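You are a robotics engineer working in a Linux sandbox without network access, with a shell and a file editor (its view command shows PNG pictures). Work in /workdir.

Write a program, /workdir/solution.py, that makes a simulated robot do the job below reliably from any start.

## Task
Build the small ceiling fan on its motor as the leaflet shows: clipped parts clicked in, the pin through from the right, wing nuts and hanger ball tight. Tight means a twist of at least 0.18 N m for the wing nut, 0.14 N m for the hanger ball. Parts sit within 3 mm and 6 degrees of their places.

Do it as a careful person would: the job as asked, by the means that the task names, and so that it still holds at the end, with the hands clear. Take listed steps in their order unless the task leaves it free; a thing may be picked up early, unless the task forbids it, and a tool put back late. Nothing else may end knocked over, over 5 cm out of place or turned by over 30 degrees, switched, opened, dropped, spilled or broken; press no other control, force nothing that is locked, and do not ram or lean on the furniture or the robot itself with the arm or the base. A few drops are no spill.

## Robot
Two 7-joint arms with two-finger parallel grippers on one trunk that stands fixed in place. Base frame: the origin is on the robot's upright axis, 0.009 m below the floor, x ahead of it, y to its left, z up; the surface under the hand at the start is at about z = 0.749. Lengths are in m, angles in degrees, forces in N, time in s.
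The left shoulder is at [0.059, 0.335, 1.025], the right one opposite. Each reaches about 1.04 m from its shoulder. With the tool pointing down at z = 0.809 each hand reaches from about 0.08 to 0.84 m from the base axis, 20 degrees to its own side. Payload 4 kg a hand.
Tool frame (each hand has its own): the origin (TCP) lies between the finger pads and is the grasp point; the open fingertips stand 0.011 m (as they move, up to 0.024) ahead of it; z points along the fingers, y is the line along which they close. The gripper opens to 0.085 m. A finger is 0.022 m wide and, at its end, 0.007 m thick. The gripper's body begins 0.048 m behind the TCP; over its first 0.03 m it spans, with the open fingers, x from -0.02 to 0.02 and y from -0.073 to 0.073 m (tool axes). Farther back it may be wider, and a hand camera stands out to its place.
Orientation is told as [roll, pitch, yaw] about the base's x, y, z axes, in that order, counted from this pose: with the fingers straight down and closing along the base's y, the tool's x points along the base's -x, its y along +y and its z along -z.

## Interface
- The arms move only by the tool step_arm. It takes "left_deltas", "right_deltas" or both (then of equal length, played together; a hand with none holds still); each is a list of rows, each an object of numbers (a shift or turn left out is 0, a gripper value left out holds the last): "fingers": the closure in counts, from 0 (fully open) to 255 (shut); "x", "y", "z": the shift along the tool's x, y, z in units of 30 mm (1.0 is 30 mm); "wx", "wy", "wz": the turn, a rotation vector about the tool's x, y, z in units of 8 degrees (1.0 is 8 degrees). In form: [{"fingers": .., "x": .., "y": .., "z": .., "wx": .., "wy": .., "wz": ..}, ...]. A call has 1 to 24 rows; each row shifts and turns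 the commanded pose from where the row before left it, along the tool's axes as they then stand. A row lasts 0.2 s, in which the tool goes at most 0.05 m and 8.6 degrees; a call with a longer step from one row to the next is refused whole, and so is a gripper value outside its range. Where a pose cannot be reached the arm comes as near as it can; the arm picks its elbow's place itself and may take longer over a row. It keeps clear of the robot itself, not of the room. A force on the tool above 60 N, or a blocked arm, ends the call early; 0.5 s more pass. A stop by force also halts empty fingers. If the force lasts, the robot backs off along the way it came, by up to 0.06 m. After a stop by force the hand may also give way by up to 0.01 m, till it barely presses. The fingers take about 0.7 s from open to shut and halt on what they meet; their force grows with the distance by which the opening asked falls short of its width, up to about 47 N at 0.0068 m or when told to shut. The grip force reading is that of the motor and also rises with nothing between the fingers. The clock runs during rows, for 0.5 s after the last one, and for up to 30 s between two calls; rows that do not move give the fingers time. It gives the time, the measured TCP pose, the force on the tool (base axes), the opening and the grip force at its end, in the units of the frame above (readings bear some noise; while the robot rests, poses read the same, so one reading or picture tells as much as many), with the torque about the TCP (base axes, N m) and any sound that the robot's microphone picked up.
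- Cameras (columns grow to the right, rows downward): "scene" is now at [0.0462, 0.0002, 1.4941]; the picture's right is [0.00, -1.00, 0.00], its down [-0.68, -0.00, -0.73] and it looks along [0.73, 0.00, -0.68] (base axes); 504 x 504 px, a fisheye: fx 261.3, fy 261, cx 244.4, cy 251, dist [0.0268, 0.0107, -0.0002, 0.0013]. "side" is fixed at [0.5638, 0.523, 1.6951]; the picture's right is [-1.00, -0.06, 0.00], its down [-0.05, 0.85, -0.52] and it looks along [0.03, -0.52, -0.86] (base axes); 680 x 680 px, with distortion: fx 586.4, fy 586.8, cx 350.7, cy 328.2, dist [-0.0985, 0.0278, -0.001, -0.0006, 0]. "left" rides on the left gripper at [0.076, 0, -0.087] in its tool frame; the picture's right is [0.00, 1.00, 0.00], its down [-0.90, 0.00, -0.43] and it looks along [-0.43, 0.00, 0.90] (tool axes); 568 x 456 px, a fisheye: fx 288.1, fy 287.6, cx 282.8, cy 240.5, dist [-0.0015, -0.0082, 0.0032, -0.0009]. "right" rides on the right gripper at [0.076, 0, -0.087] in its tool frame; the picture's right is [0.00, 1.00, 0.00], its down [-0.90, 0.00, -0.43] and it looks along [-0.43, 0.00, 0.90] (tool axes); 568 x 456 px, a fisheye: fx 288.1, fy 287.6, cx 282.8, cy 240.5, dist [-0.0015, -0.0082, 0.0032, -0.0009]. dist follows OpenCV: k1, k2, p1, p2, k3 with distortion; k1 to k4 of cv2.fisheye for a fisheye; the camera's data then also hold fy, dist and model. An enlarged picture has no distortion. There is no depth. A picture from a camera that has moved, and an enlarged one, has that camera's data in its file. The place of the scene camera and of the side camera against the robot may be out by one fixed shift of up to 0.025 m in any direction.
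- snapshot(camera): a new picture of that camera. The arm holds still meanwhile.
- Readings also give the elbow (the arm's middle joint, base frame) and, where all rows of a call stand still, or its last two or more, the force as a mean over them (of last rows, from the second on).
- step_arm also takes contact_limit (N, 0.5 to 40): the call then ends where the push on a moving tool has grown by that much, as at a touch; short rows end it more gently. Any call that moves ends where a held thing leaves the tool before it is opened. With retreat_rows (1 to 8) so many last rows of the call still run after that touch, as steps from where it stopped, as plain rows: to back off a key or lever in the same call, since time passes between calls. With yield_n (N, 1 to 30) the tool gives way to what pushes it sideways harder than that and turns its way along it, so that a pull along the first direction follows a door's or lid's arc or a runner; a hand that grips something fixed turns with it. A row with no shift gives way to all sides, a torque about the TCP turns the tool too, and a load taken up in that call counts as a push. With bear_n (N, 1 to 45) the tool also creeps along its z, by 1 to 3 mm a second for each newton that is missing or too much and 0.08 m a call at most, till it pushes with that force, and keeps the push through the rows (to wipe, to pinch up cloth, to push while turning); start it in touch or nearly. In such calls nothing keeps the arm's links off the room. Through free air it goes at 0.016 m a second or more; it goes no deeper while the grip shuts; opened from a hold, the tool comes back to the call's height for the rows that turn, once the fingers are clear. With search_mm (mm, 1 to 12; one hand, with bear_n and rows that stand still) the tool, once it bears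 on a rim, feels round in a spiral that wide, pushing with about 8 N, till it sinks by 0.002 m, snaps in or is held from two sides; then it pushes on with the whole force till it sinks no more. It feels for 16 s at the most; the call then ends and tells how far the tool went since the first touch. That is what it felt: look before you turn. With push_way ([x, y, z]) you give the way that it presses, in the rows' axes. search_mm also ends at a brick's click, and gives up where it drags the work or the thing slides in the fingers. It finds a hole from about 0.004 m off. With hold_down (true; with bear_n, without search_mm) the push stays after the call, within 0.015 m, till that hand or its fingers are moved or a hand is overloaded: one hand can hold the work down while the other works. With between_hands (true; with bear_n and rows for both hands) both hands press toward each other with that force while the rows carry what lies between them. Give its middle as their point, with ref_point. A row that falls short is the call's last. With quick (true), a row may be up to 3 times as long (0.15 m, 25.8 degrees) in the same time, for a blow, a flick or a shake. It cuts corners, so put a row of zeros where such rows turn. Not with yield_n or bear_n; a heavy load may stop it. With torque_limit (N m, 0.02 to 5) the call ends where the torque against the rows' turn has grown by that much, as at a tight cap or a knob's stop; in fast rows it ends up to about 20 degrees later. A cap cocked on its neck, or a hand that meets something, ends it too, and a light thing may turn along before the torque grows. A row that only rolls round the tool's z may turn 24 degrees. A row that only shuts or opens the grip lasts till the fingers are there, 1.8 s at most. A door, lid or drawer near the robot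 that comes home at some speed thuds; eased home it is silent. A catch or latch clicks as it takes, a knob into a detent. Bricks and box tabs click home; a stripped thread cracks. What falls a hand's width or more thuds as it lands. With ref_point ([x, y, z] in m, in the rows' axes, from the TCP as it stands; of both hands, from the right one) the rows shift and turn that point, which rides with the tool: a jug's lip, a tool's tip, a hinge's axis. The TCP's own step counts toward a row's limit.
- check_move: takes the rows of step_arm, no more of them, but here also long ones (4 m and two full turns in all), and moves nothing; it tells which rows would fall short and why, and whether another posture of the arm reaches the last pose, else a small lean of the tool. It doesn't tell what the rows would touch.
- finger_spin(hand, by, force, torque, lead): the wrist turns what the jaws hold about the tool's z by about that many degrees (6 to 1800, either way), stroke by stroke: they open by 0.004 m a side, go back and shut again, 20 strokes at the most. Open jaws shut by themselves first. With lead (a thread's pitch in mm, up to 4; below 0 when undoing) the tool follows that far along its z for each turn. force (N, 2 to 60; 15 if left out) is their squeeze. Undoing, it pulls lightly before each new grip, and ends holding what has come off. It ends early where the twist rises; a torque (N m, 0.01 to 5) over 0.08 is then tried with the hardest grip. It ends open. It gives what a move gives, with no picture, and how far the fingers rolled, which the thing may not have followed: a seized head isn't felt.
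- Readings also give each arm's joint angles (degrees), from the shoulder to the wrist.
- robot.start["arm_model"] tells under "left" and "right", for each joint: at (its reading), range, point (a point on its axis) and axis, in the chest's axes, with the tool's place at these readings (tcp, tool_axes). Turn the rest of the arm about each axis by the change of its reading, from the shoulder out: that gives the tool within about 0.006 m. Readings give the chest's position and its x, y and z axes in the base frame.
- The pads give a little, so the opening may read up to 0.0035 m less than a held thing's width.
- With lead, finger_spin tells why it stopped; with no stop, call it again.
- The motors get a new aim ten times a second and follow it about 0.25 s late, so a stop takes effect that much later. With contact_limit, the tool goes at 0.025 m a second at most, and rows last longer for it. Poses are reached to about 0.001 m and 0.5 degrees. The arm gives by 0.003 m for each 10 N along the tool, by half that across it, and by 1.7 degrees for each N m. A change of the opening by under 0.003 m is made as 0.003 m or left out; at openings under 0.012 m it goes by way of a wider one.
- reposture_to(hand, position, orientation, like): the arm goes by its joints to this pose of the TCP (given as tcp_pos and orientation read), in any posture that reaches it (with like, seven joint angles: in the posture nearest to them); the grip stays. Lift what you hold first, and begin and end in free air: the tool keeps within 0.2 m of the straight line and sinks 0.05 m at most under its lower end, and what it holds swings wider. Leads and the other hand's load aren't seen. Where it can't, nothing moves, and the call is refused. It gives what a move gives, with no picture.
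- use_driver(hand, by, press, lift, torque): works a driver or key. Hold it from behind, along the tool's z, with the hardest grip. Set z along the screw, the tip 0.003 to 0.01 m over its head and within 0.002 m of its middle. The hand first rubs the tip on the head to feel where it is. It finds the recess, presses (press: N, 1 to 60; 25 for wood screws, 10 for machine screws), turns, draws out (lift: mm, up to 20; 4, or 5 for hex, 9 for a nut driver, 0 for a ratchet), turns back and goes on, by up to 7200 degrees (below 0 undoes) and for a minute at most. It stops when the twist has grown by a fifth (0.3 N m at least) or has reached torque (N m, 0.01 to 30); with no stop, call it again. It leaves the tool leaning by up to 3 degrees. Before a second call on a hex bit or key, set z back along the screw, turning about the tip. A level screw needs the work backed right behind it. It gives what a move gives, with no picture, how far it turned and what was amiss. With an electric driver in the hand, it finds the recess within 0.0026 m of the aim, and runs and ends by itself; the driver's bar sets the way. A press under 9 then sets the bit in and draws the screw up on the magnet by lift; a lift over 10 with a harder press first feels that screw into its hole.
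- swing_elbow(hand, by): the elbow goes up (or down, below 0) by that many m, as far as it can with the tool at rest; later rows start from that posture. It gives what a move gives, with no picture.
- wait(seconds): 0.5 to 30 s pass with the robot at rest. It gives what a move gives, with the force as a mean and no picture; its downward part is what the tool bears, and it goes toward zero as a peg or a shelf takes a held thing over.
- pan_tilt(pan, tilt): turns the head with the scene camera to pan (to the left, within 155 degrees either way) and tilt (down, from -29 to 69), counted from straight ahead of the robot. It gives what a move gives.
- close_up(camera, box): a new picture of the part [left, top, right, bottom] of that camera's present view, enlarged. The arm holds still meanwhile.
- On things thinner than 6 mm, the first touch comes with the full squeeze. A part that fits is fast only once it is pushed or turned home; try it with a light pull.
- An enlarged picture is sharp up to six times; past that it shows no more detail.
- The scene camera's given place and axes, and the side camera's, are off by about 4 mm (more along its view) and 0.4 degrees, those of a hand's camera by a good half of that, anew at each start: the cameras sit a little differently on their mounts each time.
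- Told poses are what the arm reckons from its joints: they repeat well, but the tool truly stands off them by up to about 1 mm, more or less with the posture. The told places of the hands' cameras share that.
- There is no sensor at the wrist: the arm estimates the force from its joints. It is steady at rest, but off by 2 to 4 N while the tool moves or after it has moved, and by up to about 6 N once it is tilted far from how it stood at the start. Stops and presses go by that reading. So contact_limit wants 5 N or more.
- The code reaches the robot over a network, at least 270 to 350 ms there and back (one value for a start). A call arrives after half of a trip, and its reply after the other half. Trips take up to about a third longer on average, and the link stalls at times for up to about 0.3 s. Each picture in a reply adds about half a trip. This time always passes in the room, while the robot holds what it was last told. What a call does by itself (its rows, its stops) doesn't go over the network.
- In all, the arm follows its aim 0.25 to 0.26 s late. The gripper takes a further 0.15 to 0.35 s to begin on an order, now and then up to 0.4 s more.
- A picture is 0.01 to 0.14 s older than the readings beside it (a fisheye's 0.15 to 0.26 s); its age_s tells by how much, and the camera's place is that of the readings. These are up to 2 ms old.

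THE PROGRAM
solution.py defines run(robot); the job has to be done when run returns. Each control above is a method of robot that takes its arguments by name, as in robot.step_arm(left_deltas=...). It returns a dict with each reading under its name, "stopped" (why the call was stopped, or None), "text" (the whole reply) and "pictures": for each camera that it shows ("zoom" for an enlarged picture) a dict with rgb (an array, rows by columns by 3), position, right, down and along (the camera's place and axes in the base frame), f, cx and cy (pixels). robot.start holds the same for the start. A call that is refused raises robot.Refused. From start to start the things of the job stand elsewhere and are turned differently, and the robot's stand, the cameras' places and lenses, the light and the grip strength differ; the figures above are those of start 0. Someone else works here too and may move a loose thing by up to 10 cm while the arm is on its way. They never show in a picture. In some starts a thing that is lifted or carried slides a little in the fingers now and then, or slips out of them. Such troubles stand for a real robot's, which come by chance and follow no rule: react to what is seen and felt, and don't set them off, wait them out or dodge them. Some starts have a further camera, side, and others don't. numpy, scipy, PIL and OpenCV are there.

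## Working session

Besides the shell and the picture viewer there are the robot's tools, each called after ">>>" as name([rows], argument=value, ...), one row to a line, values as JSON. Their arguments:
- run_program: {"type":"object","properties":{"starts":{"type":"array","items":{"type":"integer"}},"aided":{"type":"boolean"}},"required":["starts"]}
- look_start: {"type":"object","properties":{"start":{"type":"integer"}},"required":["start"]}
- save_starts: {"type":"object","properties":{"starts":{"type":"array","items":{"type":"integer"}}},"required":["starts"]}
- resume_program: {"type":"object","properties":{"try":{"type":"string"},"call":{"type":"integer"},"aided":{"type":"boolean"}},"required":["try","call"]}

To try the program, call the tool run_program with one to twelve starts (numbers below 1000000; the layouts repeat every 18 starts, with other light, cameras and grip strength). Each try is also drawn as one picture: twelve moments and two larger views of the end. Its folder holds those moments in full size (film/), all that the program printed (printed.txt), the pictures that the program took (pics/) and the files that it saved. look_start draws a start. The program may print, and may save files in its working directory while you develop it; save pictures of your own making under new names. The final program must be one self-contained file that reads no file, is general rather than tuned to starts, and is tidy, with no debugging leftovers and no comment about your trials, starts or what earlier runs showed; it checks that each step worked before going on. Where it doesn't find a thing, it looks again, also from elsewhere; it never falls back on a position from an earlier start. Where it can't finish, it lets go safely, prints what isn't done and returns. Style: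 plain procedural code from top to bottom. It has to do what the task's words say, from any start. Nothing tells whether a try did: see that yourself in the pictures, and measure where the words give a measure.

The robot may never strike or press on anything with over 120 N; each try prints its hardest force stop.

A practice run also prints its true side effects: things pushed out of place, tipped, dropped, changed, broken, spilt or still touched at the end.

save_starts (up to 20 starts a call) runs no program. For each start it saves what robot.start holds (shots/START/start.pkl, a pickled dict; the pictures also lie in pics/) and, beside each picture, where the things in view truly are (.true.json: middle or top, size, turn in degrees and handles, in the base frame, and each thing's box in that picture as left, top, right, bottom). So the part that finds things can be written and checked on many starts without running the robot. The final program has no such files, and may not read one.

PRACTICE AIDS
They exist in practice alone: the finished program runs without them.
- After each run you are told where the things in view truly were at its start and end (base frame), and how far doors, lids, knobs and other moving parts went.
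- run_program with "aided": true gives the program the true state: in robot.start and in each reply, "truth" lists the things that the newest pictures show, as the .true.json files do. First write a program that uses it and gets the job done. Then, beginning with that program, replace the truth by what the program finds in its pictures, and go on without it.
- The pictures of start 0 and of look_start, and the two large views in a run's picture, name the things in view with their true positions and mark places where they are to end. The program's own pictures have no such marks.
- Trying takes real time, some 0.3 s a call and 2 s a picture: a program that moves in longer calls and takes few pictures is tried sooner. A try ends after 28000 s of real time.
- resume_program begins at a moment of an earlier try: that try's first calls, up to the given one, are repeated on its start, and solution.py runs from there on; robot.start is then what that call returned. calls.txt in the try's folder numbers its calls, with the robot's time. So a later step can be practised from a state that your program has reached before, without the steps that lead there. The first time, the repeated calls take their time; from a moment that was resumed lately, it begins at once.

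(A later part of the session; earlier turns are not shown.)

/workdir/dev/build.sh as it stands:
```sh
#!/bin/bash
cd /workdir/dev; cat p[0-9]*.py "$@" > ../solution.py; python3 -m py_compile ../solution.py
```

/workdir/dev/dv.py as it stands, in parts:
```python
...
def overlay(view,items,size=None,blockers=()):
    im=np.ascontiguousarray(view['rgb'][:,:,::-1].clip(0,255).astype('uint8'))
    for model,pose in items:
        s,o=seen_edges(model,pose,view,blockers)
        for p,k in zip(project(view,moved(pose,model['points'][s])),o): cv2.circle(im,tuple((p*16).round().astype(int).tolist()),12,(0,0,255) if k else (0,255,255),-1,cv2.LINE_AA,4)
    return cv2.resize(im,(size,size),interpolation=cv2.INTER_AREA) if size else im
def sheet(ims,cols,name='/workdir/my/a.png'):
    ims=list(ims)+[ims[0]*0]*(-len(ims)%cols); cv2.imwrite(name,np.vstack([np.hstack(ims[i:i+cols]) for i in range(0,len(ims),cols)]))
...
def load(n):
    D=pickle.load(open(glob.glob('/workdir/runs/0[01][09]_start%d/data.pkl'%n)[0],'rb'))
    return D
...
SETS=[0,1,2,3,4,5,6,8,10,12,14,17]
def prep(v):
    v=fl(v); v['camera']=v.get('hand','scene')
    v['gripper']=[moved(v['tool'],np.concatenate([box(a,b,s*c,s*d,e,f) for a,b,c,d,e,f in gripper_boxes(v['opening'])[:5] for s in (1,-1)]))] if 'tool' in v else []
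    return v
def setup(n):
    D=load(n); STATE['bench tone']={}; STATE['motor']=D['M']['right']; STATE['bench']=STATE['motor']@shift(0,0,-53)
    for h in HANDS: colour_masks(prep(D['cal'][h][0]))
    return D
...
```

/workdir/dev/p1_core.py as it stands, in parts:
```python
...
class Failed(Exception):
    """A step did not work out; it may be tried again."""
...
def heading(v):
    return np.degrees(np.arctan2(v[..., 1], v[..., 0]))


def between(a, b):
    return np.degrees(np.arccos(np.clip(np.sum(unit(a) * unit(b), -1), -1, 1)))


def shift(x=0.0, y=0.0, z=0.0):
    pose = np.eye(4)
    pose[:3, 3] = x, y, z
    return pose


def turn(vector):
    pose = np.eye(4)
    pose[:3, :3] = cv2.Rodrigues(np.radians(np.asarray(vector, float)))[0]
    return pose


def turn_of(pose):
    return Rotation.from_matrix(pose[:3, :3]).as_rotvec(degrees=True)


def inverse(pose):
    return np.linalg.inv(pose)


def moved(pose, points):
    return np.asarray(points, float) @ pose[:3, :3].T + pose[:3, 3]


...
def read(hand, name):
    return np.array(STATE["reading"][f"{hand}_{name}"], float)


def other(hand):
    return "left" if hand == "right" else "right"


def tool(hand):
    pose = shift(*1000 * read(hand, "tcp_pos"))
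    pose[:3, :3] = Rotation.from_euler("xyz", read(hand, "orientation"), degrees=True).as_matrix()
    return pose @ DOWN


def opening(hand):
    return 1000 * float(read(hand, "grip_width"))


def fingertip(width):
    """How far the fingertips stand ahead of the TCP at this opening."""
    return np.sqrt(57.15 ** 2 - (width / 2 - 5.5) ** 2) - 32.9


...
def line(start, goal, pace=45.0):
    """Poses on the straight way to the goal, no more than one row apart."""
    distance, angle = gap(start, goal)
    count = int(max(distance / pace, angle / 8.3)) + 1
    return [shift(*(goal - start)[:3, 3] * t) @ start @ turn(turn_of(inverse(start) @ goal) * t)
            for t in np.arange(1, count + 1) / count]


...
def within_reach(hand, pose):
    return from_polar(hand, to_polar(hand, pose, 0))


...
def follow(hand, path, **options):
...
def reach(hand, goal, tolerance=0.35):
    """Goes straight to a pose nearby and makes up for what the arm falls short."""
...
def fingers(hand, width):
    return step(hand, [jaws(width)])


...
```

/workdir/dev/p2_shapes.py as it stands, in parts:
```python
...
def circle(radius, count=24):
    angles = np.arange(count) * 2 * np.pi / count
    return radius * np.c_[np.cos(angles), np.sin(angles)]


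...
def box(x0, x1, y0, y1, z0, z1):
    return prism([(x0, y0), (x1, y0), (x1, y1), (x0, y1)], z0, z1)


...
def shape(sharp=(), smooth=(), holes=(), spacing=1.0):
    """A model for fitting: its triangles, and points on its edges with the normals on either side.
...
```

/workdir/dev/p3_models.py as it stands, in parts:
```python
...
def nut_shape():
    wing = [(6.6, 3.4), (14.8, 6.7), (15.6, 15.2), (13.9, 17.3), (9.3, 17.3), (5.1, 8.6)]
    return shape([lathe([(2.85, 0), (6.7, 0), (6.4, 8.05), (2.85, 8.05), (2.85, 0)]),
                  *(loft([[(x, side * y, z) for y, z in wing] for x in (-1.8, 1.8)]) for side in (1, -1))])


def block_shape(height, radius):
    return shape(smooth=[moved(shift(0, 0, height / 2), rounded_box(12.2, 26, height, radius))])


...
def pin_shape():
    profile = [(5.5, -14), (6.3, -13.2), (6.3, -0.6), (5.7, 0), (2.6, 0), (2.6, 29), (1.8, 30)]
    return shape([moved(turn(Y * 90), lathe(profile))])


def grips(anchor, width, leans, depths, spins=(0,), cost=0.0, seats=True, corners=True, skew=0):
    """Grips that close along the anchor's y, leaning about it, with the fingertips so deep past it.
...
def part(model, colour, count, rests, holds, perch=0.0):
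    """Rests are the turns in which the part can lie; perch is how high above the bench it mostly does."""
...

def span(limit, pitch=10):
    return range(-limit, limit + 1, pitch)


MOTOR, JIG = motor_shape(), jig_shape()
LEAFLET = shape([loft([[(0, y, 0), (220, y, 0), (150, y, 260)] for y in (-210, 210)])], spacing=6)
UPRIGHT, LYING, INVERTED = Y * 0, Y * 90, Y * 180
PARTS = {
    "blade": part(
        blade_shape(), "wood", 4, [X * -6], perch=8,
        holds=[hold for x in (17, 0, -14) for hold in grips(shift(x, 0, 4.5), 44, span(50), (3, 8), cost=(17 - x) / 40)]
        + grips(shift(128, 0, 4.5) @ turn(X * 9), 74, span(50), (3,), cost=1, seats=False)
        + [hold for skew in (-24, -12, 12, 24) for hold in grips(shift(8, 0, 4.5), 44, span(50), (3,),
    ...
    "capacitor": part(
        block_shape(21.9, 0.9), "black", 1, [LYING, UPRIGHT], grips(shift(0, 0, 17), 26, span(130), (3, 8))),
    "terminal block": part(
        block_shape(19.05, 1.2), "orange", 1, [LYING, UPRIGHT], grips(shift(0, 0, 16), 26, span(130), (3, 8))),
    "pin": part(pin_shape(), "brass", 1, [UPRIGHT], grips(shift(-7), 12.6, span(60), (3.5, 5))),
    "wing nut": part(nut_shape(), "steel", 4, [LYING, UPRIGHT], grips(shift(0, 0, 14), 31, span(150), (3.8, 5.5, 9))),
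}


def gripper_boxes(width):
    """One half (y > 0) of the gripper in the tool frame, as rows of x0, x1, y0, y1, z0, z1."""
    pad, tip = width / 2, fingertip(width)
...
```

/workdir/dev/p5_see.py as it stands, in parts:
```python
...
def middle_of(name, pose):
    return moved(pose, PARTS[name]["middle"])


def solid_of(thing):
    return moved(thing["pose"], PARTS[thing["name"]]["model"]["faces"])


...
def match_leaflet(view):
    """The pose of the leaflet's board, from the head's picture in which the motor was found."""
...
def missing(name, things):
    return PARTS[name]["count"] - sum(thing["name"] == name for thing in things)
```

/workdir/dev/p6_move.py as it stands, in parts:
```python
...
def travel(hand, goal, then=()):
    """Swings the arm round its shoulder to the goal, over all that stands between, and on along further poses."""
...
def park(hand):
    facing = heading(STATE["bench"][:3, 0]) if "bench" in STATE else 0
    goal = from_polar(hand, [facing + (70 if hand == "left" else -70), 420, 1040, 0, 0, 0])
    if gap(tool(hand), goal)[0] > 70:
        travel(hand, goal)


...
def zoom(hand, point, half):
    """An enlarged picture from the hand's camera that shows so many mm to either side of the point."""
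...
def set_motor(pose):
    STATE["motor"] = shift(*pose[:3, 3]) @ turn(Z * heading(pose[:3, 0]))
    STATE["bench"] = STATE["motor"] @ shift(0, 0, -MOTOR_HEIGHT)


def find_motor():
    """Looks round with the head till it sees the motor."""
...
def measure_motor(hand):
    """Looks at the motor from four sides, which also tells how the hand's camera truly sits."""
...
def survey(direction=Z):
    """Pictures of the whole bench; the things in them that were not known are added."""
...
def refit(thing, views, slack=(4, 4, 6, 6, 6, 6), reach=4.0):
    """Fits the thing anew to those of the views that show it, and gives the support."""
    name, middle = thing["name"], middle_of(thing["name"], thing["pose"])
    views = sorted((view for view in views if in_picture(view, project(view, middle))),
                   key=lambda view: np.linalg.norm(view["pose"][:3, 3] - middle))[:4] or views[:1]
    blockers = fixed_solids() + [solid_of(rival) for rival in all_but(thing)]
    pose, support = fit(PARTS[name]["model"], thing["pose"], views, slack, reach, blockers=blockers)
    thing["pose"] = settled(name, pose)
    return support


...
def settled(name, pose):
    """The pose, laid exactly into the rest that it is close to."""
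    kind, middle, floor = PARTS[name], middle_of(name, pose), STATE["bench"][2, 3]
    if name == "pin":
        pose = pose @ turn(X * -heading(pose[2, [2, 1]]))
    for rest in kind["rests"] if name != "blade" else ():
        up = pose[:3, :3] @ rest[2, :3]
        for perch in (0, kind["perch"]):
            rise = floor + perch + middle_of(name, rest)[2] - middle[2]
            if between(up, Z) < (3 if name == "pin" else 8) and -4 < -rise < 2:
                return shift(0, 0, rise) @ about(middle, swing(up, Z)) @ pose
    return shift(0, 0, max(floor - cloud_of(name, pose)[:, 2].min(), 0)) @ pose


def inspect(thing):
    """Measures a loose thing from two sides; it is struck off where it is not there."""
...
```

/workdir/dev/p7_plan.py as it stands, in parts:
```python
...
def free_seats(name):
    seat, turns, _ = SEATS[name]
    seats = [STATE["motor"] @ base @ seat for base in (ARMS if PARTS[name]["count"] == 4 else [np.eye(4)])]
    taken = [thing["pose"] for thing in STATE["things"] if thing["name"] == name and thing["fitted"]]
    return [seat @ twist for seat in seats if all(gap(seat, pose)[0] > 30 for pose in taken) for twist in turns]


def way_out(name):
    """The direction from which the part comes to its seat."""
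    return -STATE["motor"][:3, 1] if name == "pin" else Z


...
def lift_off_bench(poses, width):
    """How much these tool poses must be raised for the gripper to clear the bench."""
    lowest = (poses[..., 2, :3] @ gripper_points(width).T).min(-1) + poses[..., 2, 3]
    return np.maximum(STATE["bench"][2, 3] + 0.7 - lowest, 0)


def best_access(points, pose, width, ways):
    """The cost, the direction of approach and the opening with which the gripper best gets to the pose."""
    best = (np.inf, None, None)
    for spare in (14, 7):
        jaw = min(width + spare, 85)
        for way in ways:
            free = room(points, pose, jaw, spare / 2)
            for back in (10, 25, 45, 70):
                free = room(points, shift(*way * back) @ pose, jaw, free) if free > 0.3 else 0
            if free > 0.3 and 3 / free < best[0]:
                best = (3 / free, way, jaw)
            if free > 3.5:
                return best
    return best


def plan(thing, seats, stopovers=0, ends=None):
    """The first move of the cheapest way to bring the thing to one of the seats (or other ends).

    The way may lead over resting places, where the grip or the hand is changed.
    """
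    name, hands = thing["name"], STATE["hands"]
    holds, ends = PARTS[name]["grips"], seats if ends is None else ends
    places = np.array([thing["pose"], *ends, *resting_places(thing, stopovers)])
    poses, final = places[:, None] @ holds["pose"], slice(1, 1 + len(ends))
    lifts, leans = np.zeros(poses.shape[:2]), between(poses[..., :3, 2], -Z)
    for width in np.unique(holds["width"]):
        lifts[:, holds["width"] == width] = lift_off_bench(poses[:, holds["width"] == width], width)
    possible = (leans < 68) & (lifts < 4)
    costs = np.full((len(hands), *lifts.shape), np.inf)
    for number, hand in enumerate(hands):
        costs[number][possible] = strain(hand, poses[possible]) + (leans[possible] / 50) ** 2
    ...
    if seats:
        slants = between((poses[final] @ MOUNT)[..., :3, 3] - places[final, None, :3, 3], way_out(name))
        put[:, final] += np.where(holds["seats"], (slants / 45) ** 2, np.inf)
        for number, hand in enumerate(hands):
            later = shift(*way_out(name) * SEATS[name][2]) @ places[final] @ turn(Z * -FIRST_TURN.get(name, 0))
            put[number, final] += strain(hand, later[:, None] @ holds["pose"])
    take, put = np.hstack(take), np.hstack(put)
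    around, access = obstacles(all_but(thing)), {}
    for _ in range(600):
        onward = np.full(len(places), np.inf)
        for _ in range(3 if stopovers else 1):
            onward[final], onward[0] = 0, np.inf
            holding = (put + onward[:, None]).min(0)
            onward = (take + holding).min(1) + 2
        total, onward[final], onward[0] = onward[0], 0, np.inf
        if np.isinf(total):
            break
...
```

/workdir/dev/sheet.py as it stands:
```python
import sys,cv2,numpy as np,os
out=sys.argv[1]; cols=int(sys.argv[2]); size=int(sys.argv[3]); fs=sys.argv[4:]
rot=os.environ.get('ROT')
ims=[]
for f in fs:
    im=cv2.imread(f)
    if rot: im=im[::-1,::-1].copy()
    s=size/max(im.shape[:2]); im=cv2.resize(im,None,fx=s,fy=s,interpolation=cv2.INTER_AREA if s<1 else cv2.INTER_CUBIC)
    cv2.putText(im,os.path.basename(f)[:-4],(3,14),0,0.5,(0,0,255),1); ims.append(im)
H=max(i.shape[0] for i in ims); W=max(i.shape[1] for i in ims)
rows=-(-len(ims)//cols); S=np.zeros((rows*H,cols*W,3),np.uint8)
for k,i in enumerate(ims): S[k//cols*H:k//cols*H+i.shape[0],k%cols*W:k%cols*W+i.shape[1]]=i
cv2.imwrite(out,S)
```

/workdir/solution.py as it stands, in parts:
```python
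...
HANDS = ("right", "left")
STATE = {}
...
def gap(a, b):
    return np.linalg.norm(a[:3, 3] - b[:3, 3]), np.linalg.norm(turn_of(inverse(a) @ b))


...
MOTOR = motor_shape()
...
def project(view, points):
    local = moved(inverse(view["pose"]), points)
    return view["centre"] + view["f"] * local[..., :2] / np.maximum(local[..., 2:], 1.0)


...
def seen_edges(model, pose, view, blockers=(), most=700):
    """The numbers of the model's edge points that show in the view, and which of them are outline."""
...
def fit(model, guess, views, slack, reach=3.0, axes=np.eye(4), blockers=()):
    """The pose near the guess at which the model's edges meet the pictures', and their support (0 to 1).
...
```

View /workdir/start0/pics/000_side.png

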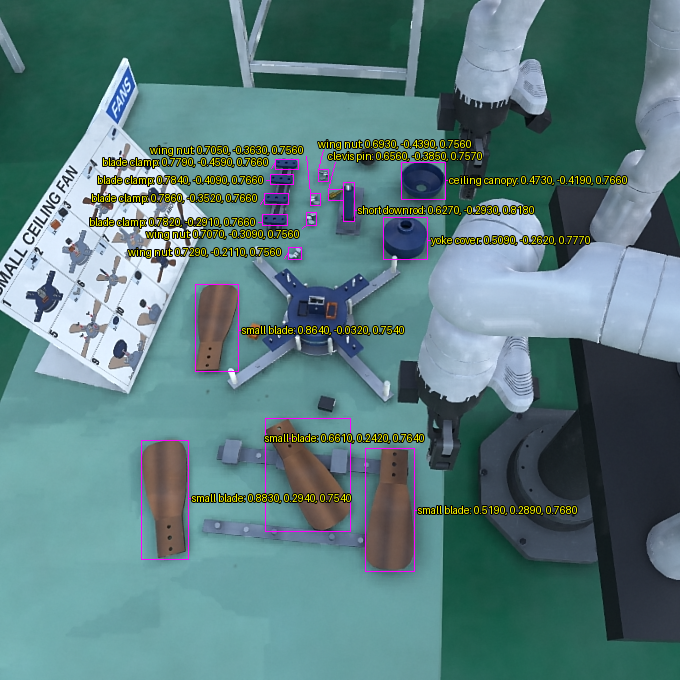

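```bash
cd /workdir/dev; python3 - <<'E'
import re
s=open('p7_plan.py').read()
s=s.replace("""            if free > 0.3 and 3 / free < best[0]:
                best = (3 / free, way, jaw)
            if free > 3.5:
                return best
""","""            if free > 3:
                return 0, way, jaw
            if free > 0.3 and 3 / free - 1 < best[0]:
                best = (3 / free - 1, way, jaw)
""")
s=s.replace('places = np.array([thing["pose"], *ends','places = np.array([settled(name, thing["pose"]), *ends')
s=s.replace("for _ in range(600):","for _ in range(2000):")
open('p7_plan.py','w').write(s)
s=open('p6_move.py').read()
s=s.replace("""    pose, support = fit(PARTS[name]["model"], thing["pose"], views, slack, reach, blockers=blockers)
    thing["pose"] = settled(name, pose)
""","""    thing["pose"], support = fit(PARTS[name]["model"], thing["pose"], views, slack, reach, blockers=blockers)
""")
s=s.replace("""        pose = pose @ turn(X * -heading(pose[2, [2, 1]]))
""","""        pose = pose @ turn(X * -heading(pose[2, [2, 1]]))
    if name == "wing nut" and abs(pose[2, 2]) < 0.6:
        pose = pose @ turn(Z * heading(-pose[2]))
""")
open('p6_move.py','w').write(s)
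s=open('p3_models.py').read()
s=s.replace("""        block_shape(21.9, 0.9), "black", 1, [LYING, UPRIGHT], grips(shift(0, 0, 17), 26, span(130), (3, 8))),""",
"""        block_shape(21.9, 0.9), "black", 1, [LYING, UPRIGHT],
        grips(shift(0, 0, 17), 26, span(130), (3, 8)) + end_grips(21.9)),""")
s=s.replace("""        block_shape(19.05, 1.2), "orange", 1, [LYING, UPRIGHT], grips(shift(0, 0, 16), 26, span(130), (3, 8))),""",
"""        block_shape(19.05, 1.2), "orange", 1, [LYING, UPRIGHT],
        grips(shift(0, 0, 16), 26, span(130), (3, 8)) + end_grips(19.05)),""")
s=s.replace("""    "pin": part(pin_shape(), "brass", 1, [UPRIGHT], grips(shift(-7), 12.6, span(60), (3.5, 5))),
    "wing nut": part(nut_shape(), "steel", 4, [LYING, UPRIGHT], grips(shift(0, 0, 14), 31, span(150), (3.8, 5.5, 9))),
""","""    "pin": part(
        pin_shape(), "brass", 1, [UPRIGHT], grips(shift(-7), 12.6, span(60), (3.5, 5))
        + grips(shift(14), 5.2, span(40), (3.5,), cost=2, seats=False)
        + grips(shift(8) @ turn(Z * 90), 44, span(40), (3.5,), cost=3, seats=False)),
    "wing nut": part(
        nut_shape(), "steel", 4, [LYING, UPRIGHT], grips(shift(0, 0, 14), 31, span(150), (3.8, 5.5, 9)) + end_grips(17.3)),
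""")
s=s.replace("""def span(limit, pitch=10):
    return range(-limit, limit + 1, pitch)
""","""def span(limit, pitch=10):
    return range(-limit, limit + 1, pitch)


def end_grips(height):
    \"\"\"Grips by the top and the bottom of a lying part, good only for laying it elsewhere.\"\"\"
    return grips(shift(0, 0, height / 2) @ turn(Y * -90) @ turn(Z * 90), height, span(50), (4,), (0, 180),
                 cost=1.5, seats=False)
""")
open('p3_models.py','w').write(s)
E
export OMP_NUM_THREADS=1 OPENBLAS_NUM_THREADS=1; (timeout 560 python3 t_plan.py 0 1 2 3 4 5 > /tmp/a.txt 2>&1 &) ; timeout 560 python3 t_plan.py 6 8 10 12 14 17 > /tmp/b.txt 2>&1; sleep 20; cat /tmp/a.txt /tmp/b.txt | cut -c1-420
```

```text
0 block inf>13l2, capacitor inf>10l2, blade inf>17l2, blade 3l1, blade 4l1, blade inf>16l2, clamp 4r1, clamp 4r1, clamp 6r1, clamp 5r1, nut inf>10r2, nut inf>9r2, nut 6r1, nut inf>9r2, downrod 3r1, pin inf>10r2 (4s), cover 4r1, canopy 4r1, ball 4r1 10s
1 block inf>10r2, capacitor inf>11r2, blade 3l1, blade 3l1, blade 4l1, blade 6l1, clamp 4r1, clamp 4r1, clamp 5r1, clamp 5r1, nut inf>10r2, nut inf>8r2, nut 7r1, nut inf>19r2, downrod 3r1, pin 18>9r2, cover 4r1 (5s), canopy 4r1, ball 4r1 10s
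2 block 4r1, capacitor 7r1, blade 4l1, blade 3l1, blade 3l1, blade 4l1, clamp 4r1, clamp 4r1, clamp 5r1, clamp 5r1, nut 10>10l1, nut inf>9r2, nut 6l1, nut 4r1, downrod 3r1, pin 7r1, cover 4l1 (5s), canopy 4r1, ball 4r1 8s
3 block 10>9r2, capacitor 7l1, blade 3l1, blade 3r1, blade 7r1, blade 4r1, clamp 5r1, clamp 4r1, clamp 5r1, clamp 5r1, nut inf>8r2, nut inf>9r2, nut 3r1, nut 6r1, downrod 3r1, pin 8r1, cover 4r1 (5s), canopy 4r1, ball 4r1 9s
4 block 3l1, capacitor inf>10l2, blade 6l1, blade 3l1, blade 5l1, blade 4l1, clamp 4r1, clamp 4r1, clamp 5r1, clamp 5r1, nut 3r1, nut 3r1, nut inf>9r2, nut 6r1, downrod 3r1, cover 4l1, canopy 4r1, ball 4r1 4s
  why yoke cover [-164.89 -182.03   -0.61] tilt 0.4 yaw -28.7 [216, 204, 0] 0 ['(inf, 0, [0.0, 0.4], [0, 1], [[-187.0, -165.0, 50.0]])', '(inf, 0, [0.0, 0.4], [0, 1], [[-187.0, -165.0, 50.0]])', '(inf, 0, [0.0, 0.4], [0, 1], [[-187.0, -165.0, 50.0]])']
  why yoke cover [-0.  0. 53.] tilt 0.0 yaw 180.0 [216, 162, 0] 64 ['(0, 30, [0.0, 0.0], [], [])', '(0, 30, [0.0, 0.0], [], [])', '(0, 30, [0.0, 0.1], [], [])']
5 block inf>11l2, capacitor inf>11r2, blade 3l1, blade 4l1, blade inf>13l2, blade 4r1, clamp 7r1, clamp 4r1, clamp 5r1, clamp 5r1, nut 10>8r2, nut inf>9r2, nut inf>12r2, nut 8r1, downrod 3r1, pin inf>22r2, cover inf>inf!!!, canopy 4r1, ball 4r1 16s
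  why wing nut [ 158.06 -189.37    0.03] tilt 1.8 yaw 88.8 [185, 0, 0] 0 []
  why wing nut [-60.81  60.81  72.  ] tilt 0.0 yaw 135.0 [234, 153, 0] 144 ['(0, 0, [0.4, 0.0], [], [])', '(0, 0, [0.4, 0.0], [], [])', '(0, 0, [0.4, 0.0], [], [])']
  why wing nut [ 217.33 -234.42    7.68] tilt 99.0 yaw -74.3 [46, 0, 0] 0 []
  why wing nut [-60.81  60.81  72.  ] tilt 0.0 yaw -45.0 [234, 153, 0] 144 ['(0, 0, [0.4, 0.0], [], [])', '(0, 0, [0.4, 0.0], [], [])', '(0, 0, [0.4, 0.0], [], [])']
6 block 3r1, capacitor inf>11r2, blade 3l1, blade 3l1, blade 6l1, blade inf>14l2, clamp 5r1, clamp 5r1, clamp 5r1, clamp 5r1, nut inf>inf!!!, nut inf>inf!!!, nut 6r1, nut inf>9r2, downrod 3r1, pin 7r1, cover 4l1, canopy 4r1, ball 4r1 13s
8 block 3r1, capacitor inf>10r2, blade 5l1, blade 3l1, blade 4r1, blade inf>15l2, clamp 4r1, clamp 4r1, clamp 5r1, clamp 5r1, nut 3r1, nut 3r1, nut inf>9r2, nut inf>10r2, downrod 3r1, pin inf>15r2 (4s), cover 4l1 (4s), canopy 4r1, ball 4r1 10s
  why pin [-158.33 -172.09    6.44] tilt 4.0 yaw 118.3 [96, 77, 0] 0 ['(inf, 4, [1.0, inf], [2, 3], [[-159.0, -109.0, 49.0]])', '(inf, 4, [1.0, inf], [3], [[-177.0, -175.0, 53.0]])', '(inf, 4, [1.0, inf], [3], [[-177.0, -175.0, 53.0]])']
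  why pin [ -0.   -15.55  71.8 ] tilt 0.0 yaw 90.0 [264, 264, 0] 44 ['(0, 20, [0.0, inf], [], [])', '(0, 20, [0.0, inf], [], [])', '(0, 30, [0.0, inf], [], [])']
10 block inf>11r2, capacitor inf>10r2, blade 3r1, blade 4r1, blade 4r1, blade 4r1, clamp 4r1, clamp 4r1, clamp 5r1, clamp 5r1, nut 4r1, nut 6r1, nut 4r1, nut inf>12r2, downrod 3r1, pin inf>inf!!!, cover 4r1 (5s), canopy 4r1, ball 4r1 16s
  why wing nut [ 131.66 -175.13    7.22] tilt 91.0 yaw 170.8 [105, 38, 0] 0 ['(inf, 9, [0.2, inf], [2, 3], [[130.0, -136.0, 29.0]])', '(inf, 9, [0.4, inf], [2, 3], [[130.0, -136.0, 29.0]])', '(inf, 9, [0.4, inf], [2, 3], [[136.0, -136.0, 29.0]])']
  why wing nut [-60.81  60.81  72.  ] tilt 0.0 yaw -45.0 [234, 163, 0] 154 ['(0, 0, [0.3, 0.0], [], [])', '(0, 0, [0.3, 0.0], [], [])', '(0, 0, [0.3, 0.0], [], [])']
12 block inf>13r2, capacitor 8l1, blade 4l1, blade inf>13l2, blade 4l1, blade 5l1, clamp 4r1, clamp 5r1, clamp 5r1, clamp 5r1, nut inf>8r2, nut inf>inf!!!, nut 3r1, nut inf>9r2, downrod 3r1, pin 7l1, cover 4l1, canopy 4l1, ball 4r1 11s
14 block inf>12r2, capacitor inf>10r2, blade 4l1, blade 3l1, blade inf>11l2, blade 6r1, clamp 4r1, clamp 5r1, clamp 6r1, clamp 5r1, nut inf>11r2, nut 11>10r2, nut 6r1, nut 12>9r2, downrod 3r1, pin 10>10r1, cover 5r1, canopy 4r1, ball 4r1 8s
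17 block inf>11l2, capacitor 7r1, blade 4r1, blade 3l1, blade 3l1, blade 6l1, clamp 4r1, clamp 4r1, clamp 5r1, clamp 5r1, nut inf>9r2, nut 14>10r2, nut 6r1, nut 8r1, downrod 3r1, pin 5r1, cover 4l1 (4s), canopy 4r1, ball 4r1 8s
```

```bash
cd /workdir/dev; cat > p8_act.py <<'E'


# ---------------------------------------------------------------- taking things and putting them down

def feel_toward(hand, goal, limit=8):
    """Goes straight to the goal unless the tool meets something; gives what is left of the way."""
    reply = follow(hand, line(tool(hand), goal, 10), contact_limit=limit)
    note("feel", reply["stopped"], (tool(hand) - goal)[:3, 3], read(hand, "contact_force"), extra(reply))
    return gap(tool(hand), goal)[0]


def back_off(hand, way, distance):
    follow(hand, line(tool(hand), within_reach(hand, shift(*way * distance) @ tool(hand)), 15))


def over_bench(pose, width):
    return shift(0, 0, lift_off_bench(pose, width)) @ pose


def pinch_point(pose, width):
    return moved(pose, Z * (fingertip(width) - 5))


def pick(move):
    """Takes the thing, after a last look from close by, and lifts it."""
    thing, hand, width, (way, jaw) = move["thing"], move["hand"], move["width"], move["take"]
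    name, planned = thing["name"], thing["pose"]
    grasp = over_bench(settled(name, planned) @ move["grip"], width)
    park(other(hand))
    fingers(hand, jaw)
    travel(hand, shift(*way * 70) @ grasp, [shift(*way * 30) @ grasp])
    view = zoom(hand, pinch_point(grasp, width), 25 + min(PARTS[name]["radius"], 45))
    support = refit(thing, [view], (2, 2, 0.4, 1, 1, 3), 3)
    note("pick", name, hand, "lean", between(grasp[:3, 2], -Z), "support", support, "shift", (thing["pose"] - planned)[:3, 3])
    keep("pick", view, [thing])
    if support < 0.25 or gap(thing["pose"], planned)[0] > 3:
        thing["sure"] = False
        raise Failed(f"the {name} has moved")
    grasp = over_bench(settled(name, thing["pose"]) @ move["grip"], width)
    reach(hand, shift(*way * 18) @ grasp, 0.6)
    thing["sure"] = False
    if feel_toward(hand, grasp) > 2:
        raise Failed(f"the fingers met something beside the {name}")
    fingers(hand, 0)
    note("shut", opening(hand), width, read(hand, "finger_force"))
    if not -4.5 < opening(hand) - width < 3:
        raise Failed(f"the {name} is not in the fingers as planned")
    off_middle = moved(inverse(tool(hand)), pinch_point(grasp, width))[1]
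    thing["grip"], STATE["load"] = inverse(thing["pose"]) @ tool(hand) @ shift(0, off_middle), thing
    back_off(hand, Z, 45 if name == "downrod" else 25)
    measure_load(hand, zoom(hand, pinch_point(tool(hand), width), 25 + min(PARTS[name]["radius"], 45)), 3)


def measure_load(hand, view, looseness=1):
    """Finds how the thing sits in the fingers."""
    thing = STATE["load"]
    guess, slack = tool(hand) @ inverse(thing["grip"]), np.array([0.4, 0.3, 0.4, 1, 2, 1]) * looseness
    thing["pose"], support = fit(PARTS[thing["name"]]["model"], guess, [view], slack, 3, tool(hand))
    note("load", support, (inverse(tool(hand)) @ (thing["pose"] - guess))[:3, 3], turn_of(thing["pose"] @ inverse(guess)) @ tool(hand)[:3, :3])
    keep("load", view, [thing])
    if support < 0.25:
        raise Failed(f"the {thing['name']} has slipped")
    thing["grip"] = inverse(thing["pose"]) @ tool(hand)


def let_go(move):
    hand, thing, (way, jaw) = move["hand"], move["thing"], move["put"]
    thing["pose"], STATE["load"] = tool(hand) @ inverse(thing["grip"]), None
    fingers(hand, jaw)
    back_off(hand, way, 30)


def set_down(move):
    thing, hand, (way, _) = move["thing"], move["hand"], move["put"]
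    pose = over_bench(move["place"] @ thing["grip"], move["width"])
    travel(hand, shift(0, 0, 40) @ pose, [shift(0, 0, 8) @ pose])
    feel_toward(hand, pose)
    let_go(move)
    view = zoom(hand, middle_of(thing["name"], thing["pose"]), 50)
    note("set down", refit(thing, [view], (2, 2, 0.4, 1, 1, 3), 3), gap(thing["pose"], move["place"]))
    keep("down", view, [thing])
    back_off(hand, way, 40)


# ---------------------------------------------------------------- fitting the parts

def line_up(move):
    """Brings the held part just before its seat, judged in one picture of both; gives the seat as seen."""
    thing, hand, seat = move["thing"], move["hand"], move["place"]
    way, lead = way_out(thing["name"]), SEATS[thing["name"]][2]
    travel(hand, shift(*way * (lead + 30)) @ seat @ thing["grip"], [shift(*way * (lead + 7)) @ seat @ thing["grip"]])
    view = zoom(hand, seat[:3, 3] + way * lead, 70)
    measure_load(hand, view)
    motor, support = fit(MOTOR, STATE["motor"], [view], [1, 1, 0.5, 0.1, 0.1, 0.2], 2.5,
                         blockers=[solid_of(rival) for rival in STATE["things"]])
    note("motor", support, (motor - STATE["motor"])[:3, 3])
    keep("line", view, [thing], [(MOTOR, motor)])
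    seat = motor @ inverse(STATE["motor"]) @ seat
    reach(hand, shift(*way * (lead + 2)) @ seat @ thing["grip"])
    return seat


def mount(move):
    thing, hand = move["thing"], move["hand"]
    seat = line_up(move)
    checkpoint("lined up " + thing["name"])
    feel_toward(hand, seat @ thing["grip"])
    checkpoint("down " + thing["name"])
    let_go(move)
    view = zoom(hand, seat[:3, 3], 70)
    note("mounted", refit(thing, [view], (2, 2, 2, 3, 3, 3), 3), (thing["pose"] - seat)[:3, 3], gap(thing["pose"], seat)[1])
    keep("done", view, [thing])
    thing["fitted"] = True


def loose(name):
    """The loose part of this name that lies nearest to the motor, measured."""
    things = [thing for thing in STATE["things"] if thing["name"] == name and not thing["fitted"]]
    thing = min(things, key=lambda thing: gap(thing["pose"], STATE["motor"])[0] - 999 * thing.get("moved", 0))
    if not thing["sure"]:
        inspect(thing)
    return thing


def fit_part(name):
    for _ in range(4):
        thing, seats = loose(name), free_seats(name)
        move = plan(thing, seats)
        if move["cost"] > 9:
            move = plan(thing, seats, 300)
        note("plan", name, {key: move.get(key) for key in ("hand", "cost", "legs", "take", "put")})
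        pick(move)
        checkpoint("picked " + name, move)
        if move["final"]:
            mount(move)
            return
        set_down(move)
        thing["moved"] = 1
        checkpoint("set down " + name)


def prepare():
    for hand in HANDS:
        park(hand)
    view = find_motor()
    motors = {}
    for hand in HANDS[::-1]:
        try:
            motors[hand] = measure_motor(hand)
            note("motor", hand, motors[hand][:3, 3], STATE["correction"][hand][:3, 3], turn_of(STATE["correction"][hand]))
        except Failed as failure:
            print(f"The {hand} arm is left out: {failure}")
    STATE["hands"] = list(motors)
    set_motor(np.mean(list(motors.values()), 0))
    STATE["leaflet"] = match_leaflet(view)
    survey()
    note("stock", [(thing["name"], round(thing["merit"], 2)) for thing in STATE["things"]])
    checkpoint("surveyed")


def assemble():
    for name in SEATS:
        while missing(name, [thing for thing in STATE["things"] if thing["fitted"]]):
            fit_part(name)
            checkpoint("fitted " + name)


def run(robot):
    STATE.update(robot=robot, start=robot.start, reading=robot.start, things=[], load=None, hands=HANDS,
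                 correction={hand: np.eye(4) for hand in HANDS}, random=np.random.default_rng(0))
    STATE["bench tone"] = {}
    prepare()
    assemble()
E
cat > x_dev.py <<'E'


import pickle, time, glob, traceback, os
np.set_printoptions(suppress=True, precision=2, linewidth=250)
DEV = {"calls": 0, "clock": 0}
def _fmt(a):
    if isinstance(a, (float, np.floating)): return "%.2f" % a
    if isinstance(a, (tuple, list)): return "(" + " ".join(_fmt(x) for x in a) + ")"
    if isinstance(a, dict): return "{" + " ".join(f"{k}:{_fmt(v)}" for k, v in a.items()) + "}"
    return str(a)
def note(*a):
    with open("log.txt", "a") as f: print("%d t%.0f" % (DEV["calls"], DEV["clock"]), *map(_fmt, a), file=f)
def extra(r): return {k: r[k] for k in r if k not in STATE['start'] and k not in ('truth', 'pictures', 'stopped') and 'joints allow' not in k}
_call = call
def call(name, **arguments):
    DEV["calls"] += 1
    r = _call(name, **arguments)
    DEV["clock"] = r.get("clock", DEV["clock"]); DEV["last"] = name
    if r.get("stopped") and "contact_limit" not in arguments: note("STOPPED", name, r["stopped"])
    if "truth" in r: DEV["truth"] = r["truth"]
    for k in r:
        if "sound" in k or "heard" in k: note("SOUND", k, r[k])
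    return r
def keep(tag, view, things=(), models=()):
    im = np.ascontiguousarray(view['rgb'][:, :, ::-1].clip(0, 255).astype('uint8'))
    items = [(PARTS[t["name"]]["model"], t["pose"]) for t in things] + list(models)
    for i, (model, pose) in enumerate(items):
        s, o = seen_edges(model, pose, view, [moved(p, m["faces"]) for j, (m, p) in enumerate(items) if j != i])
        for p, k in zip(project(view, moved(pose, model['points'][s])), o): cv2.circle(im, tuple((p * 16).round().astype(int).tolist()), 10, (0, 0, 255) if k else (0, 255, 255), -1, cv2.LINE_AA, 4)
    cv2.imwrite("k%04d_%s.jpg" % (DEV["calls"], tag), im)
def checkpoint(tag, move=None):
    if DEV["last"] == "close_up": call("wait", seconds=0.5)
    if move: DEV["move"] = move
    note("== CHECKPOINT", tag)
    state = {k: v for k, v in STATE.items() if k != "robot"}
    state["start"] = state["start"] | {"pictures": {k: v | {"rgb": np.broadcast_to(0, v["rgb"].shape[:2] + (0,))} for k, v in state["start"]["pictures"].items()}}
    pickle.dump((state, DEV), open("ck_%d_%.1f.pkl" % (DEV["calls"], DEV["clock"]), "wb"))
def show(h, r, tag=''): note(tag, r['stopped'], tool(h)[:3, 3], read(h, 'contact_force'), read(h, 'torque'), 'w%.1f' % opening(h), extra(r))
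_run = run
def run(robot):
    t0 = time.time()
    try:
        if "arm_model" in robot.start and robot.start["clock"] < 1: _run(robot)
        else:
            best = None
            for f in sorted(glob.glob("/workdir/runs/*/ck_*.pkl")):
                dt = abs(float(f[:-4].split("_")[-1]) - robot.start["clock"])
                if dt < 3:
                    state, dev = pickle.load(open(f, "rb"))
                    e = dt + sum(1000 * np.abs(np.array(state["reading"][h + "_tcp_pos"]) - robot.start[h + "_tcp_pos"]).sum() for h in HANDS)
                    if best is None or e <= best[0]: best = (e, f, state, dev)
            STATE.update(best[2], robot=robot, reading=robot.start); DEV.update(best[3]); note("resumed", best[0], best[1])
            globals().get("experiment", assemble)()
    except BaseException:
        note(traceback.format_exc())
    note("real time", time.time() - t0, "cpu", time.process_time())
E
cat > e3.py <<'E'
def assemble():
    for name in ("terminal block",):
        fit_part(name); checkpoint("fitted "+name)
E
./build.sh x_dev.py e3.py
```

```text
(no output)
```

>>> run_program(starts=[2], aided=true)

```text
start 2: the program ran to its end; ended at 183 s after 67 calls; force stops 0; side effects: none; picture: runs/011_start2/film.png
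truly, at the start (base frame, m): small blade middle [0.486, 0.409, 0.763], turned 88.0 degrees; blade clamp middle [0.744, -0.178, 0.762], turned -1.0 degrees; small blade middle [0.576, 0.406, 0.763], turned 88.0 degrees; blade clamp middle [0.734, -0.234, 0.762], turned 3.0 degrees; small blade middle [0.619, 0.252, 0.75], turned -2.0 degrees; blade clamp middle [0.735, -0.286, 0.762], turned -2.0 degrees; small blade middle [0.837, 0.4, 0.751], turned 56.0 degrees; blade clamp middle [0.737, -0.354, 0.762], turned -4.0 degrees; short downrod middle [0.584, -0.174, 0.813], turned -92.0 degrees; clevis pin middle [0.64, -0.197, 0.751], turned 74.0 degrees; yoke cover middle [0.477, -0.191, 0.773], turned -74.0 degrees; ceiling canopy middle [0.471, -0.348, 0.762], turned -35.0 degrees; wing nut middle [0.762, 0.041, 0.752], turned -177.0 degrees; wing nut middle [0.666, -0.184, 0.752], turned 146.0 degrees; wing nut middle [0.643, -0.265, 0.752], turned -91.0 degrees; wing nut middle [0.661, -0.383, 0.754], turned 15.0 degrees
truly, at the end (base frame, m): small blade middle [0.486, 0.409, 0.763], turned 88.0 degrees; blade clamp middle [0.744, -0.178, 0.762], turned -1.0 degrees; small blade middle [0.576, 0.406, 0.763], turned 88.0 degrees; blade clamp middle [0.734, -0.234, 0.762], turned 3.0 degrees; small blade middle [0.619, 0.252, 0.75], turned -2.0 degrees; blade clamp middle [0.735, -0.286, 0.762], turned -2.0 degrees; small blade middle [0.837, 0.4, 0.751], turned 56.0 degrees; blade clamp middle [0.737, -0.354, 0.762], turned -4.0 degrees; short downrod middle [0.584, -0.174, 0.813], turned -92.0 degrees; clevis pin middle [0.64, -0.197, 0.751], turned 74.0 degrees; yoke cover middle [0.477, -0.191, 0.773], turned -74.0 degrees; ceiling canopy middle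 [0.471, -0.348, 0.762], turned -35.0 degrees; wing nut middle [0.762, 0.041, 0.752], turned -177.0 degrees; wing nut middle [0.666, -0.184, 0.752], turned 146.0 degrees; wing nut middle [0.643, -0.265, 0.752], turned -91.0 degrees; wing nut middle [0.661, -0.383, 0.754], turned 15.0 degrees
```

```bash
cd /workdir; cat runs/011_start2/log.txt; cat runs/011_start2/printed.txt; ls runs/011_start2; tail -5 runs/011_start2/calls.txt | cut -c1-200
```

```text
15 t47 motor left [626.53  69.44 800.17] [-0.71 -1.99  5.3 ] [ 0.2  -0.22  0.12]
26 t79 motor right [627.55  70.42 797.7 ] [1.46 2.   3.89] [-0.09 -0.06  0.06]
60 t145 stock ((blade 1.21) (blade 1.19) (blade 1.18) (blade 1.16) (yoke cover 1.05) (canopy 1.05) (downrod 2.48) (clamp 1.15) (clamp 1.12) (clamp 1.08) (clamp 1.05) (capacitor 1.02) (hanger ball 0.93) (terminal block 1.23) (pin 1.05) (wing nut 1.16) (wing nut 1.14) (wing nut 1.13) (wing nut 0.96))
61 t173 == CHECKPOINT surveyed
67 t182 top terminal block 0.02 1.00
67 t182 plan terminal block {hand:None cost:inf legs:None take:None put:None}
67 t182 Traceback (most recent call last):
  File "solution.py", line 1415, in run
    if "arm_model" in robot.start and robot.start["clock"] < 1: _run(robot)
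                                                                ~~~~^^^^^^^
  File "solution.py", line 1372, in run
    assemble()
    ~~~~~~~~^^
  File "solution.py", line 1431, in assemble
    fit_part(name); checkpoint("fitted "+name)
    ~~~~~~~~^^^^^^
  File "solution.py", line 1331, in fit_part
    pick(move)
    ~~~~^^^^^^
  File "solution.py", line 1225, in pick
    thing, hand, width, (way, jaw) = move["thing"], move["hand"], move["width"], move["take"]
                                     ~~~~^^^^^^^^^
KeyError: 'thing'

67 t182 real time 115.88 cpu 31.79
calls.txt
ck_61_172.7.pkl
film
film.png
log.txt
pics
printed.txt
solution.py
63 176.7 s close_up
64 179.3 s step_arm
65 179.7 s close_up
66 182.2 s step_arm
67 182.6 s close_up
```

View /workdir/runs/011_start2/film.png

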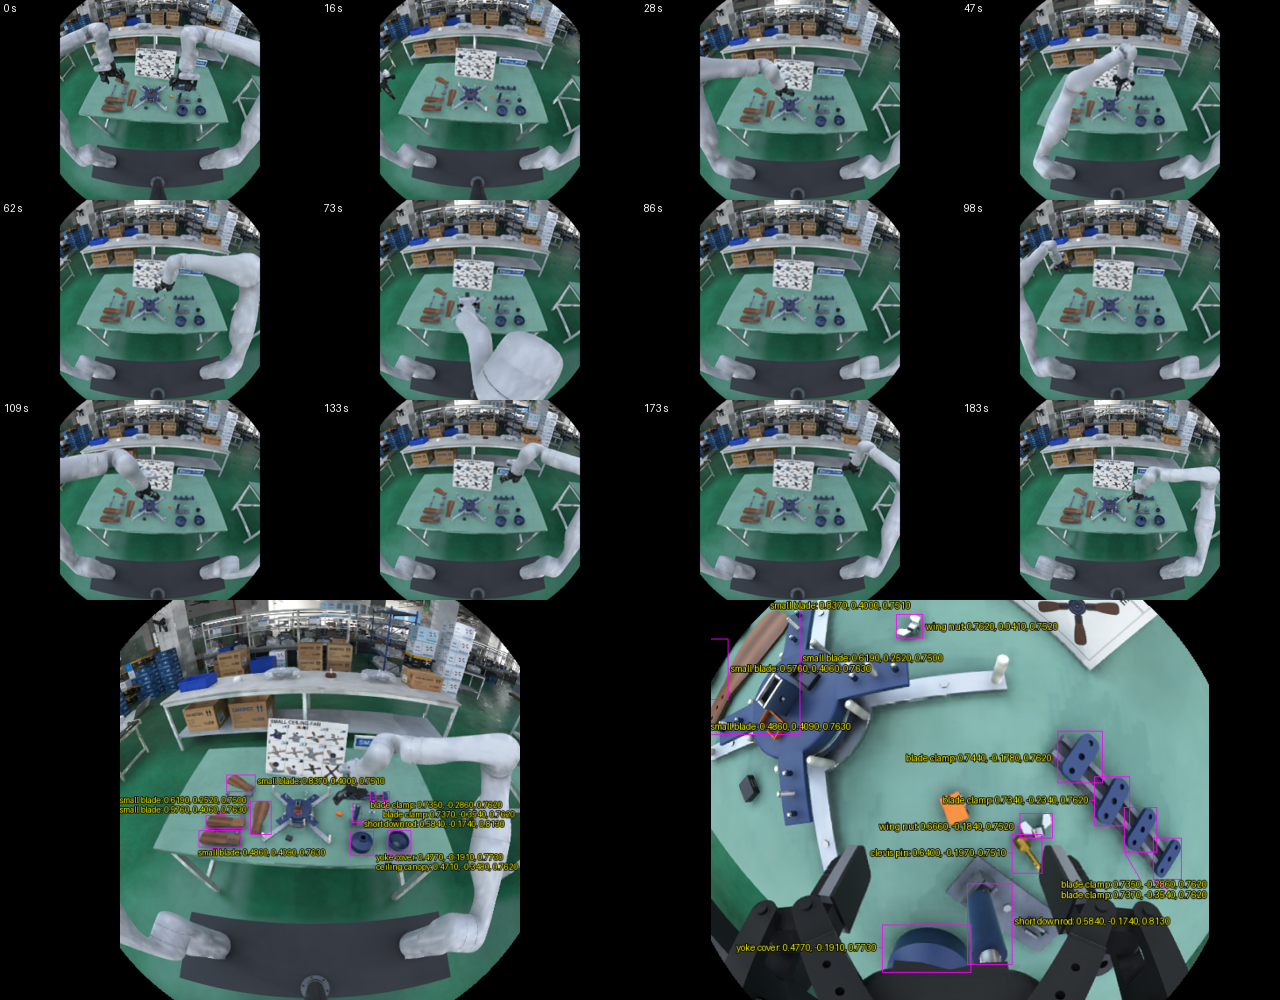

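```bash
cd /workdir; ls runs/011_start2/pics | tail -8; python3 dev/sheet.py my/a.png 3 400 $(ls runs/011_start2/pics/*.png | tail -3)
```

```text
081_zoom.json
081_zoom.png
085_zoom.json
085_zoom.png
087_zoom.json
087_zoom.png
090_zoom.json
090_zoom.png
```

View /workdir/my/a.png

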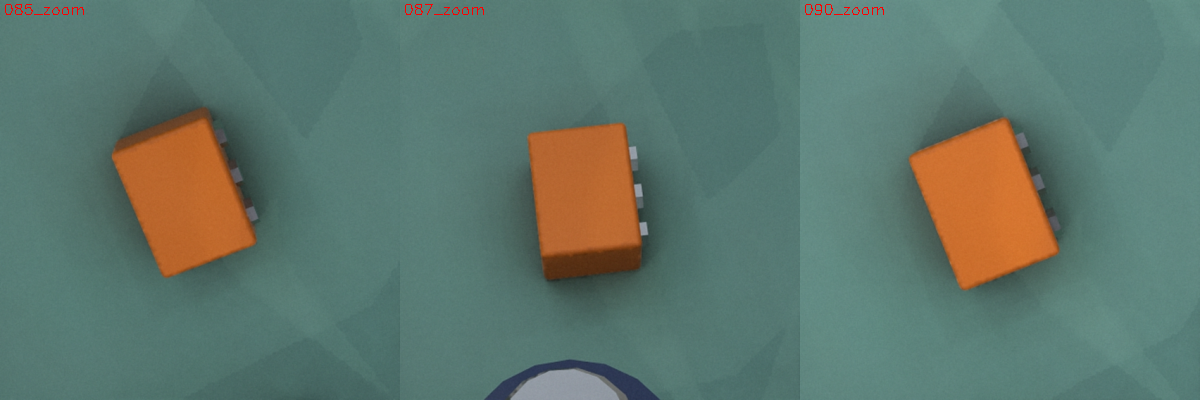

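```bash
cd /workdir/dev; cat > /tmp/t.py <<'E'
exec(open('/workdir/dev/dv.py').read())
ims=[]
for n in (2,5):
    D=setup(n)
    for v in D['fing']:
        v=prep(v); w=v['opening']; print(n,v['hand'],w,v['f'], D['C'][v['hand']][:3,3], D['M'][v['hand']][:3,3]); v['gripper']=[]
        v['pose']=v['told']@D['C'][v['hand']]
        m=shape([box(a,b,s*c,s*d,e,f) for a,b,c,d,e,f in gripper_boxes(w)[:1] for s in (1,-1)])
        v['rgb']=255*(v['rgb']/255)**.6
        ims.append(overlay(v,[(m,v['tool'])],400))
sheet(ims,4)
for n in SETS:
    D=load(n); z=[q['centre'][2] for q in D['truth'] if q['name']=='blade clamp']
    print(n,[D['M'][h][:3,3] for h in D['M']],'true z',1000*np.mean(z)-17+53)
E
python3 /tmp/t.py
```

```text
2 right 30.4 936.4 [1.83 1.06 4.18] [627.95  70.31 797.43]
2 right 85.3 454.1 [1.83 1.06 4.18] [627.95  70.31 797.43]
2 left 30.8 891.0 [-1.89 -2.51  7.79] [627.75  70.43 797.78]
2 left 85.3 425.1 [-1.89 -2.51  7.79] [627.75  70.43 797.78]
5 right 30.4 1001.7 [-1.76  3.21 -3.09] [662.99 -48.45 790.39]
5 right 85.3 494.1 [-1.76  3.21 -3.09] [662.99 -48.45 790.39]
5 left 30.4 964.6 [ 0.6  -1.18  0.76] [663.68 -49.13 791.01]
5 left 85.3 466.7 [ 0.6  -1.18  0.76] [663.68 -49.13 791.01]
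0 [array([666.37, -48.46, 802.18]), array([666.61, -49.06, 802.24])] true z 802.0
1 [array([637.66, -27.83, 799.63]), array([637.8 , -28.07, 799.82])] true z 800.0
2 [array([627.95,  70.31, 797.43]), array([627.75,  70.43, 797.78])] true z 798.0
3 [array([ 664.3 , -145.19,  800.55]), array([ 664.35, -145.1 ,  800.23])] true z 801.0
4 [array([640.62,  13.82, 793.27]), array([640.15,  13.41, 793.75])] true z 794.0
5 [array([662.99, -48.45, 790.39]), array([663.68, -49.13, 791.01])] true z 791.0
6 [array([672.02,  32.17, 785.03]), array([673.04,  32.11, 784.91])] true z 785.0
8 [array([643.04, -57.71, 798.57]), array([643.45, -57.24, 798.4 ])] true z 798.0
10 [array([ 492.99, -523.77,  797.37]), array([ 492.77, -524.38,  797.88])] true z 797.0
12 [array([664.48,  34.13, 802.85]), array([665.1 ,  34.23, 802.39])] true z 803.0
14 [array([663.16, -42.88, 797.16]), array([663.02, -43.59, 797.39])] true z 797.0
17 [array([637.9 , -74.53, 785.47]), array([638.42, -73.75, 784.58])] true z 784.0
```

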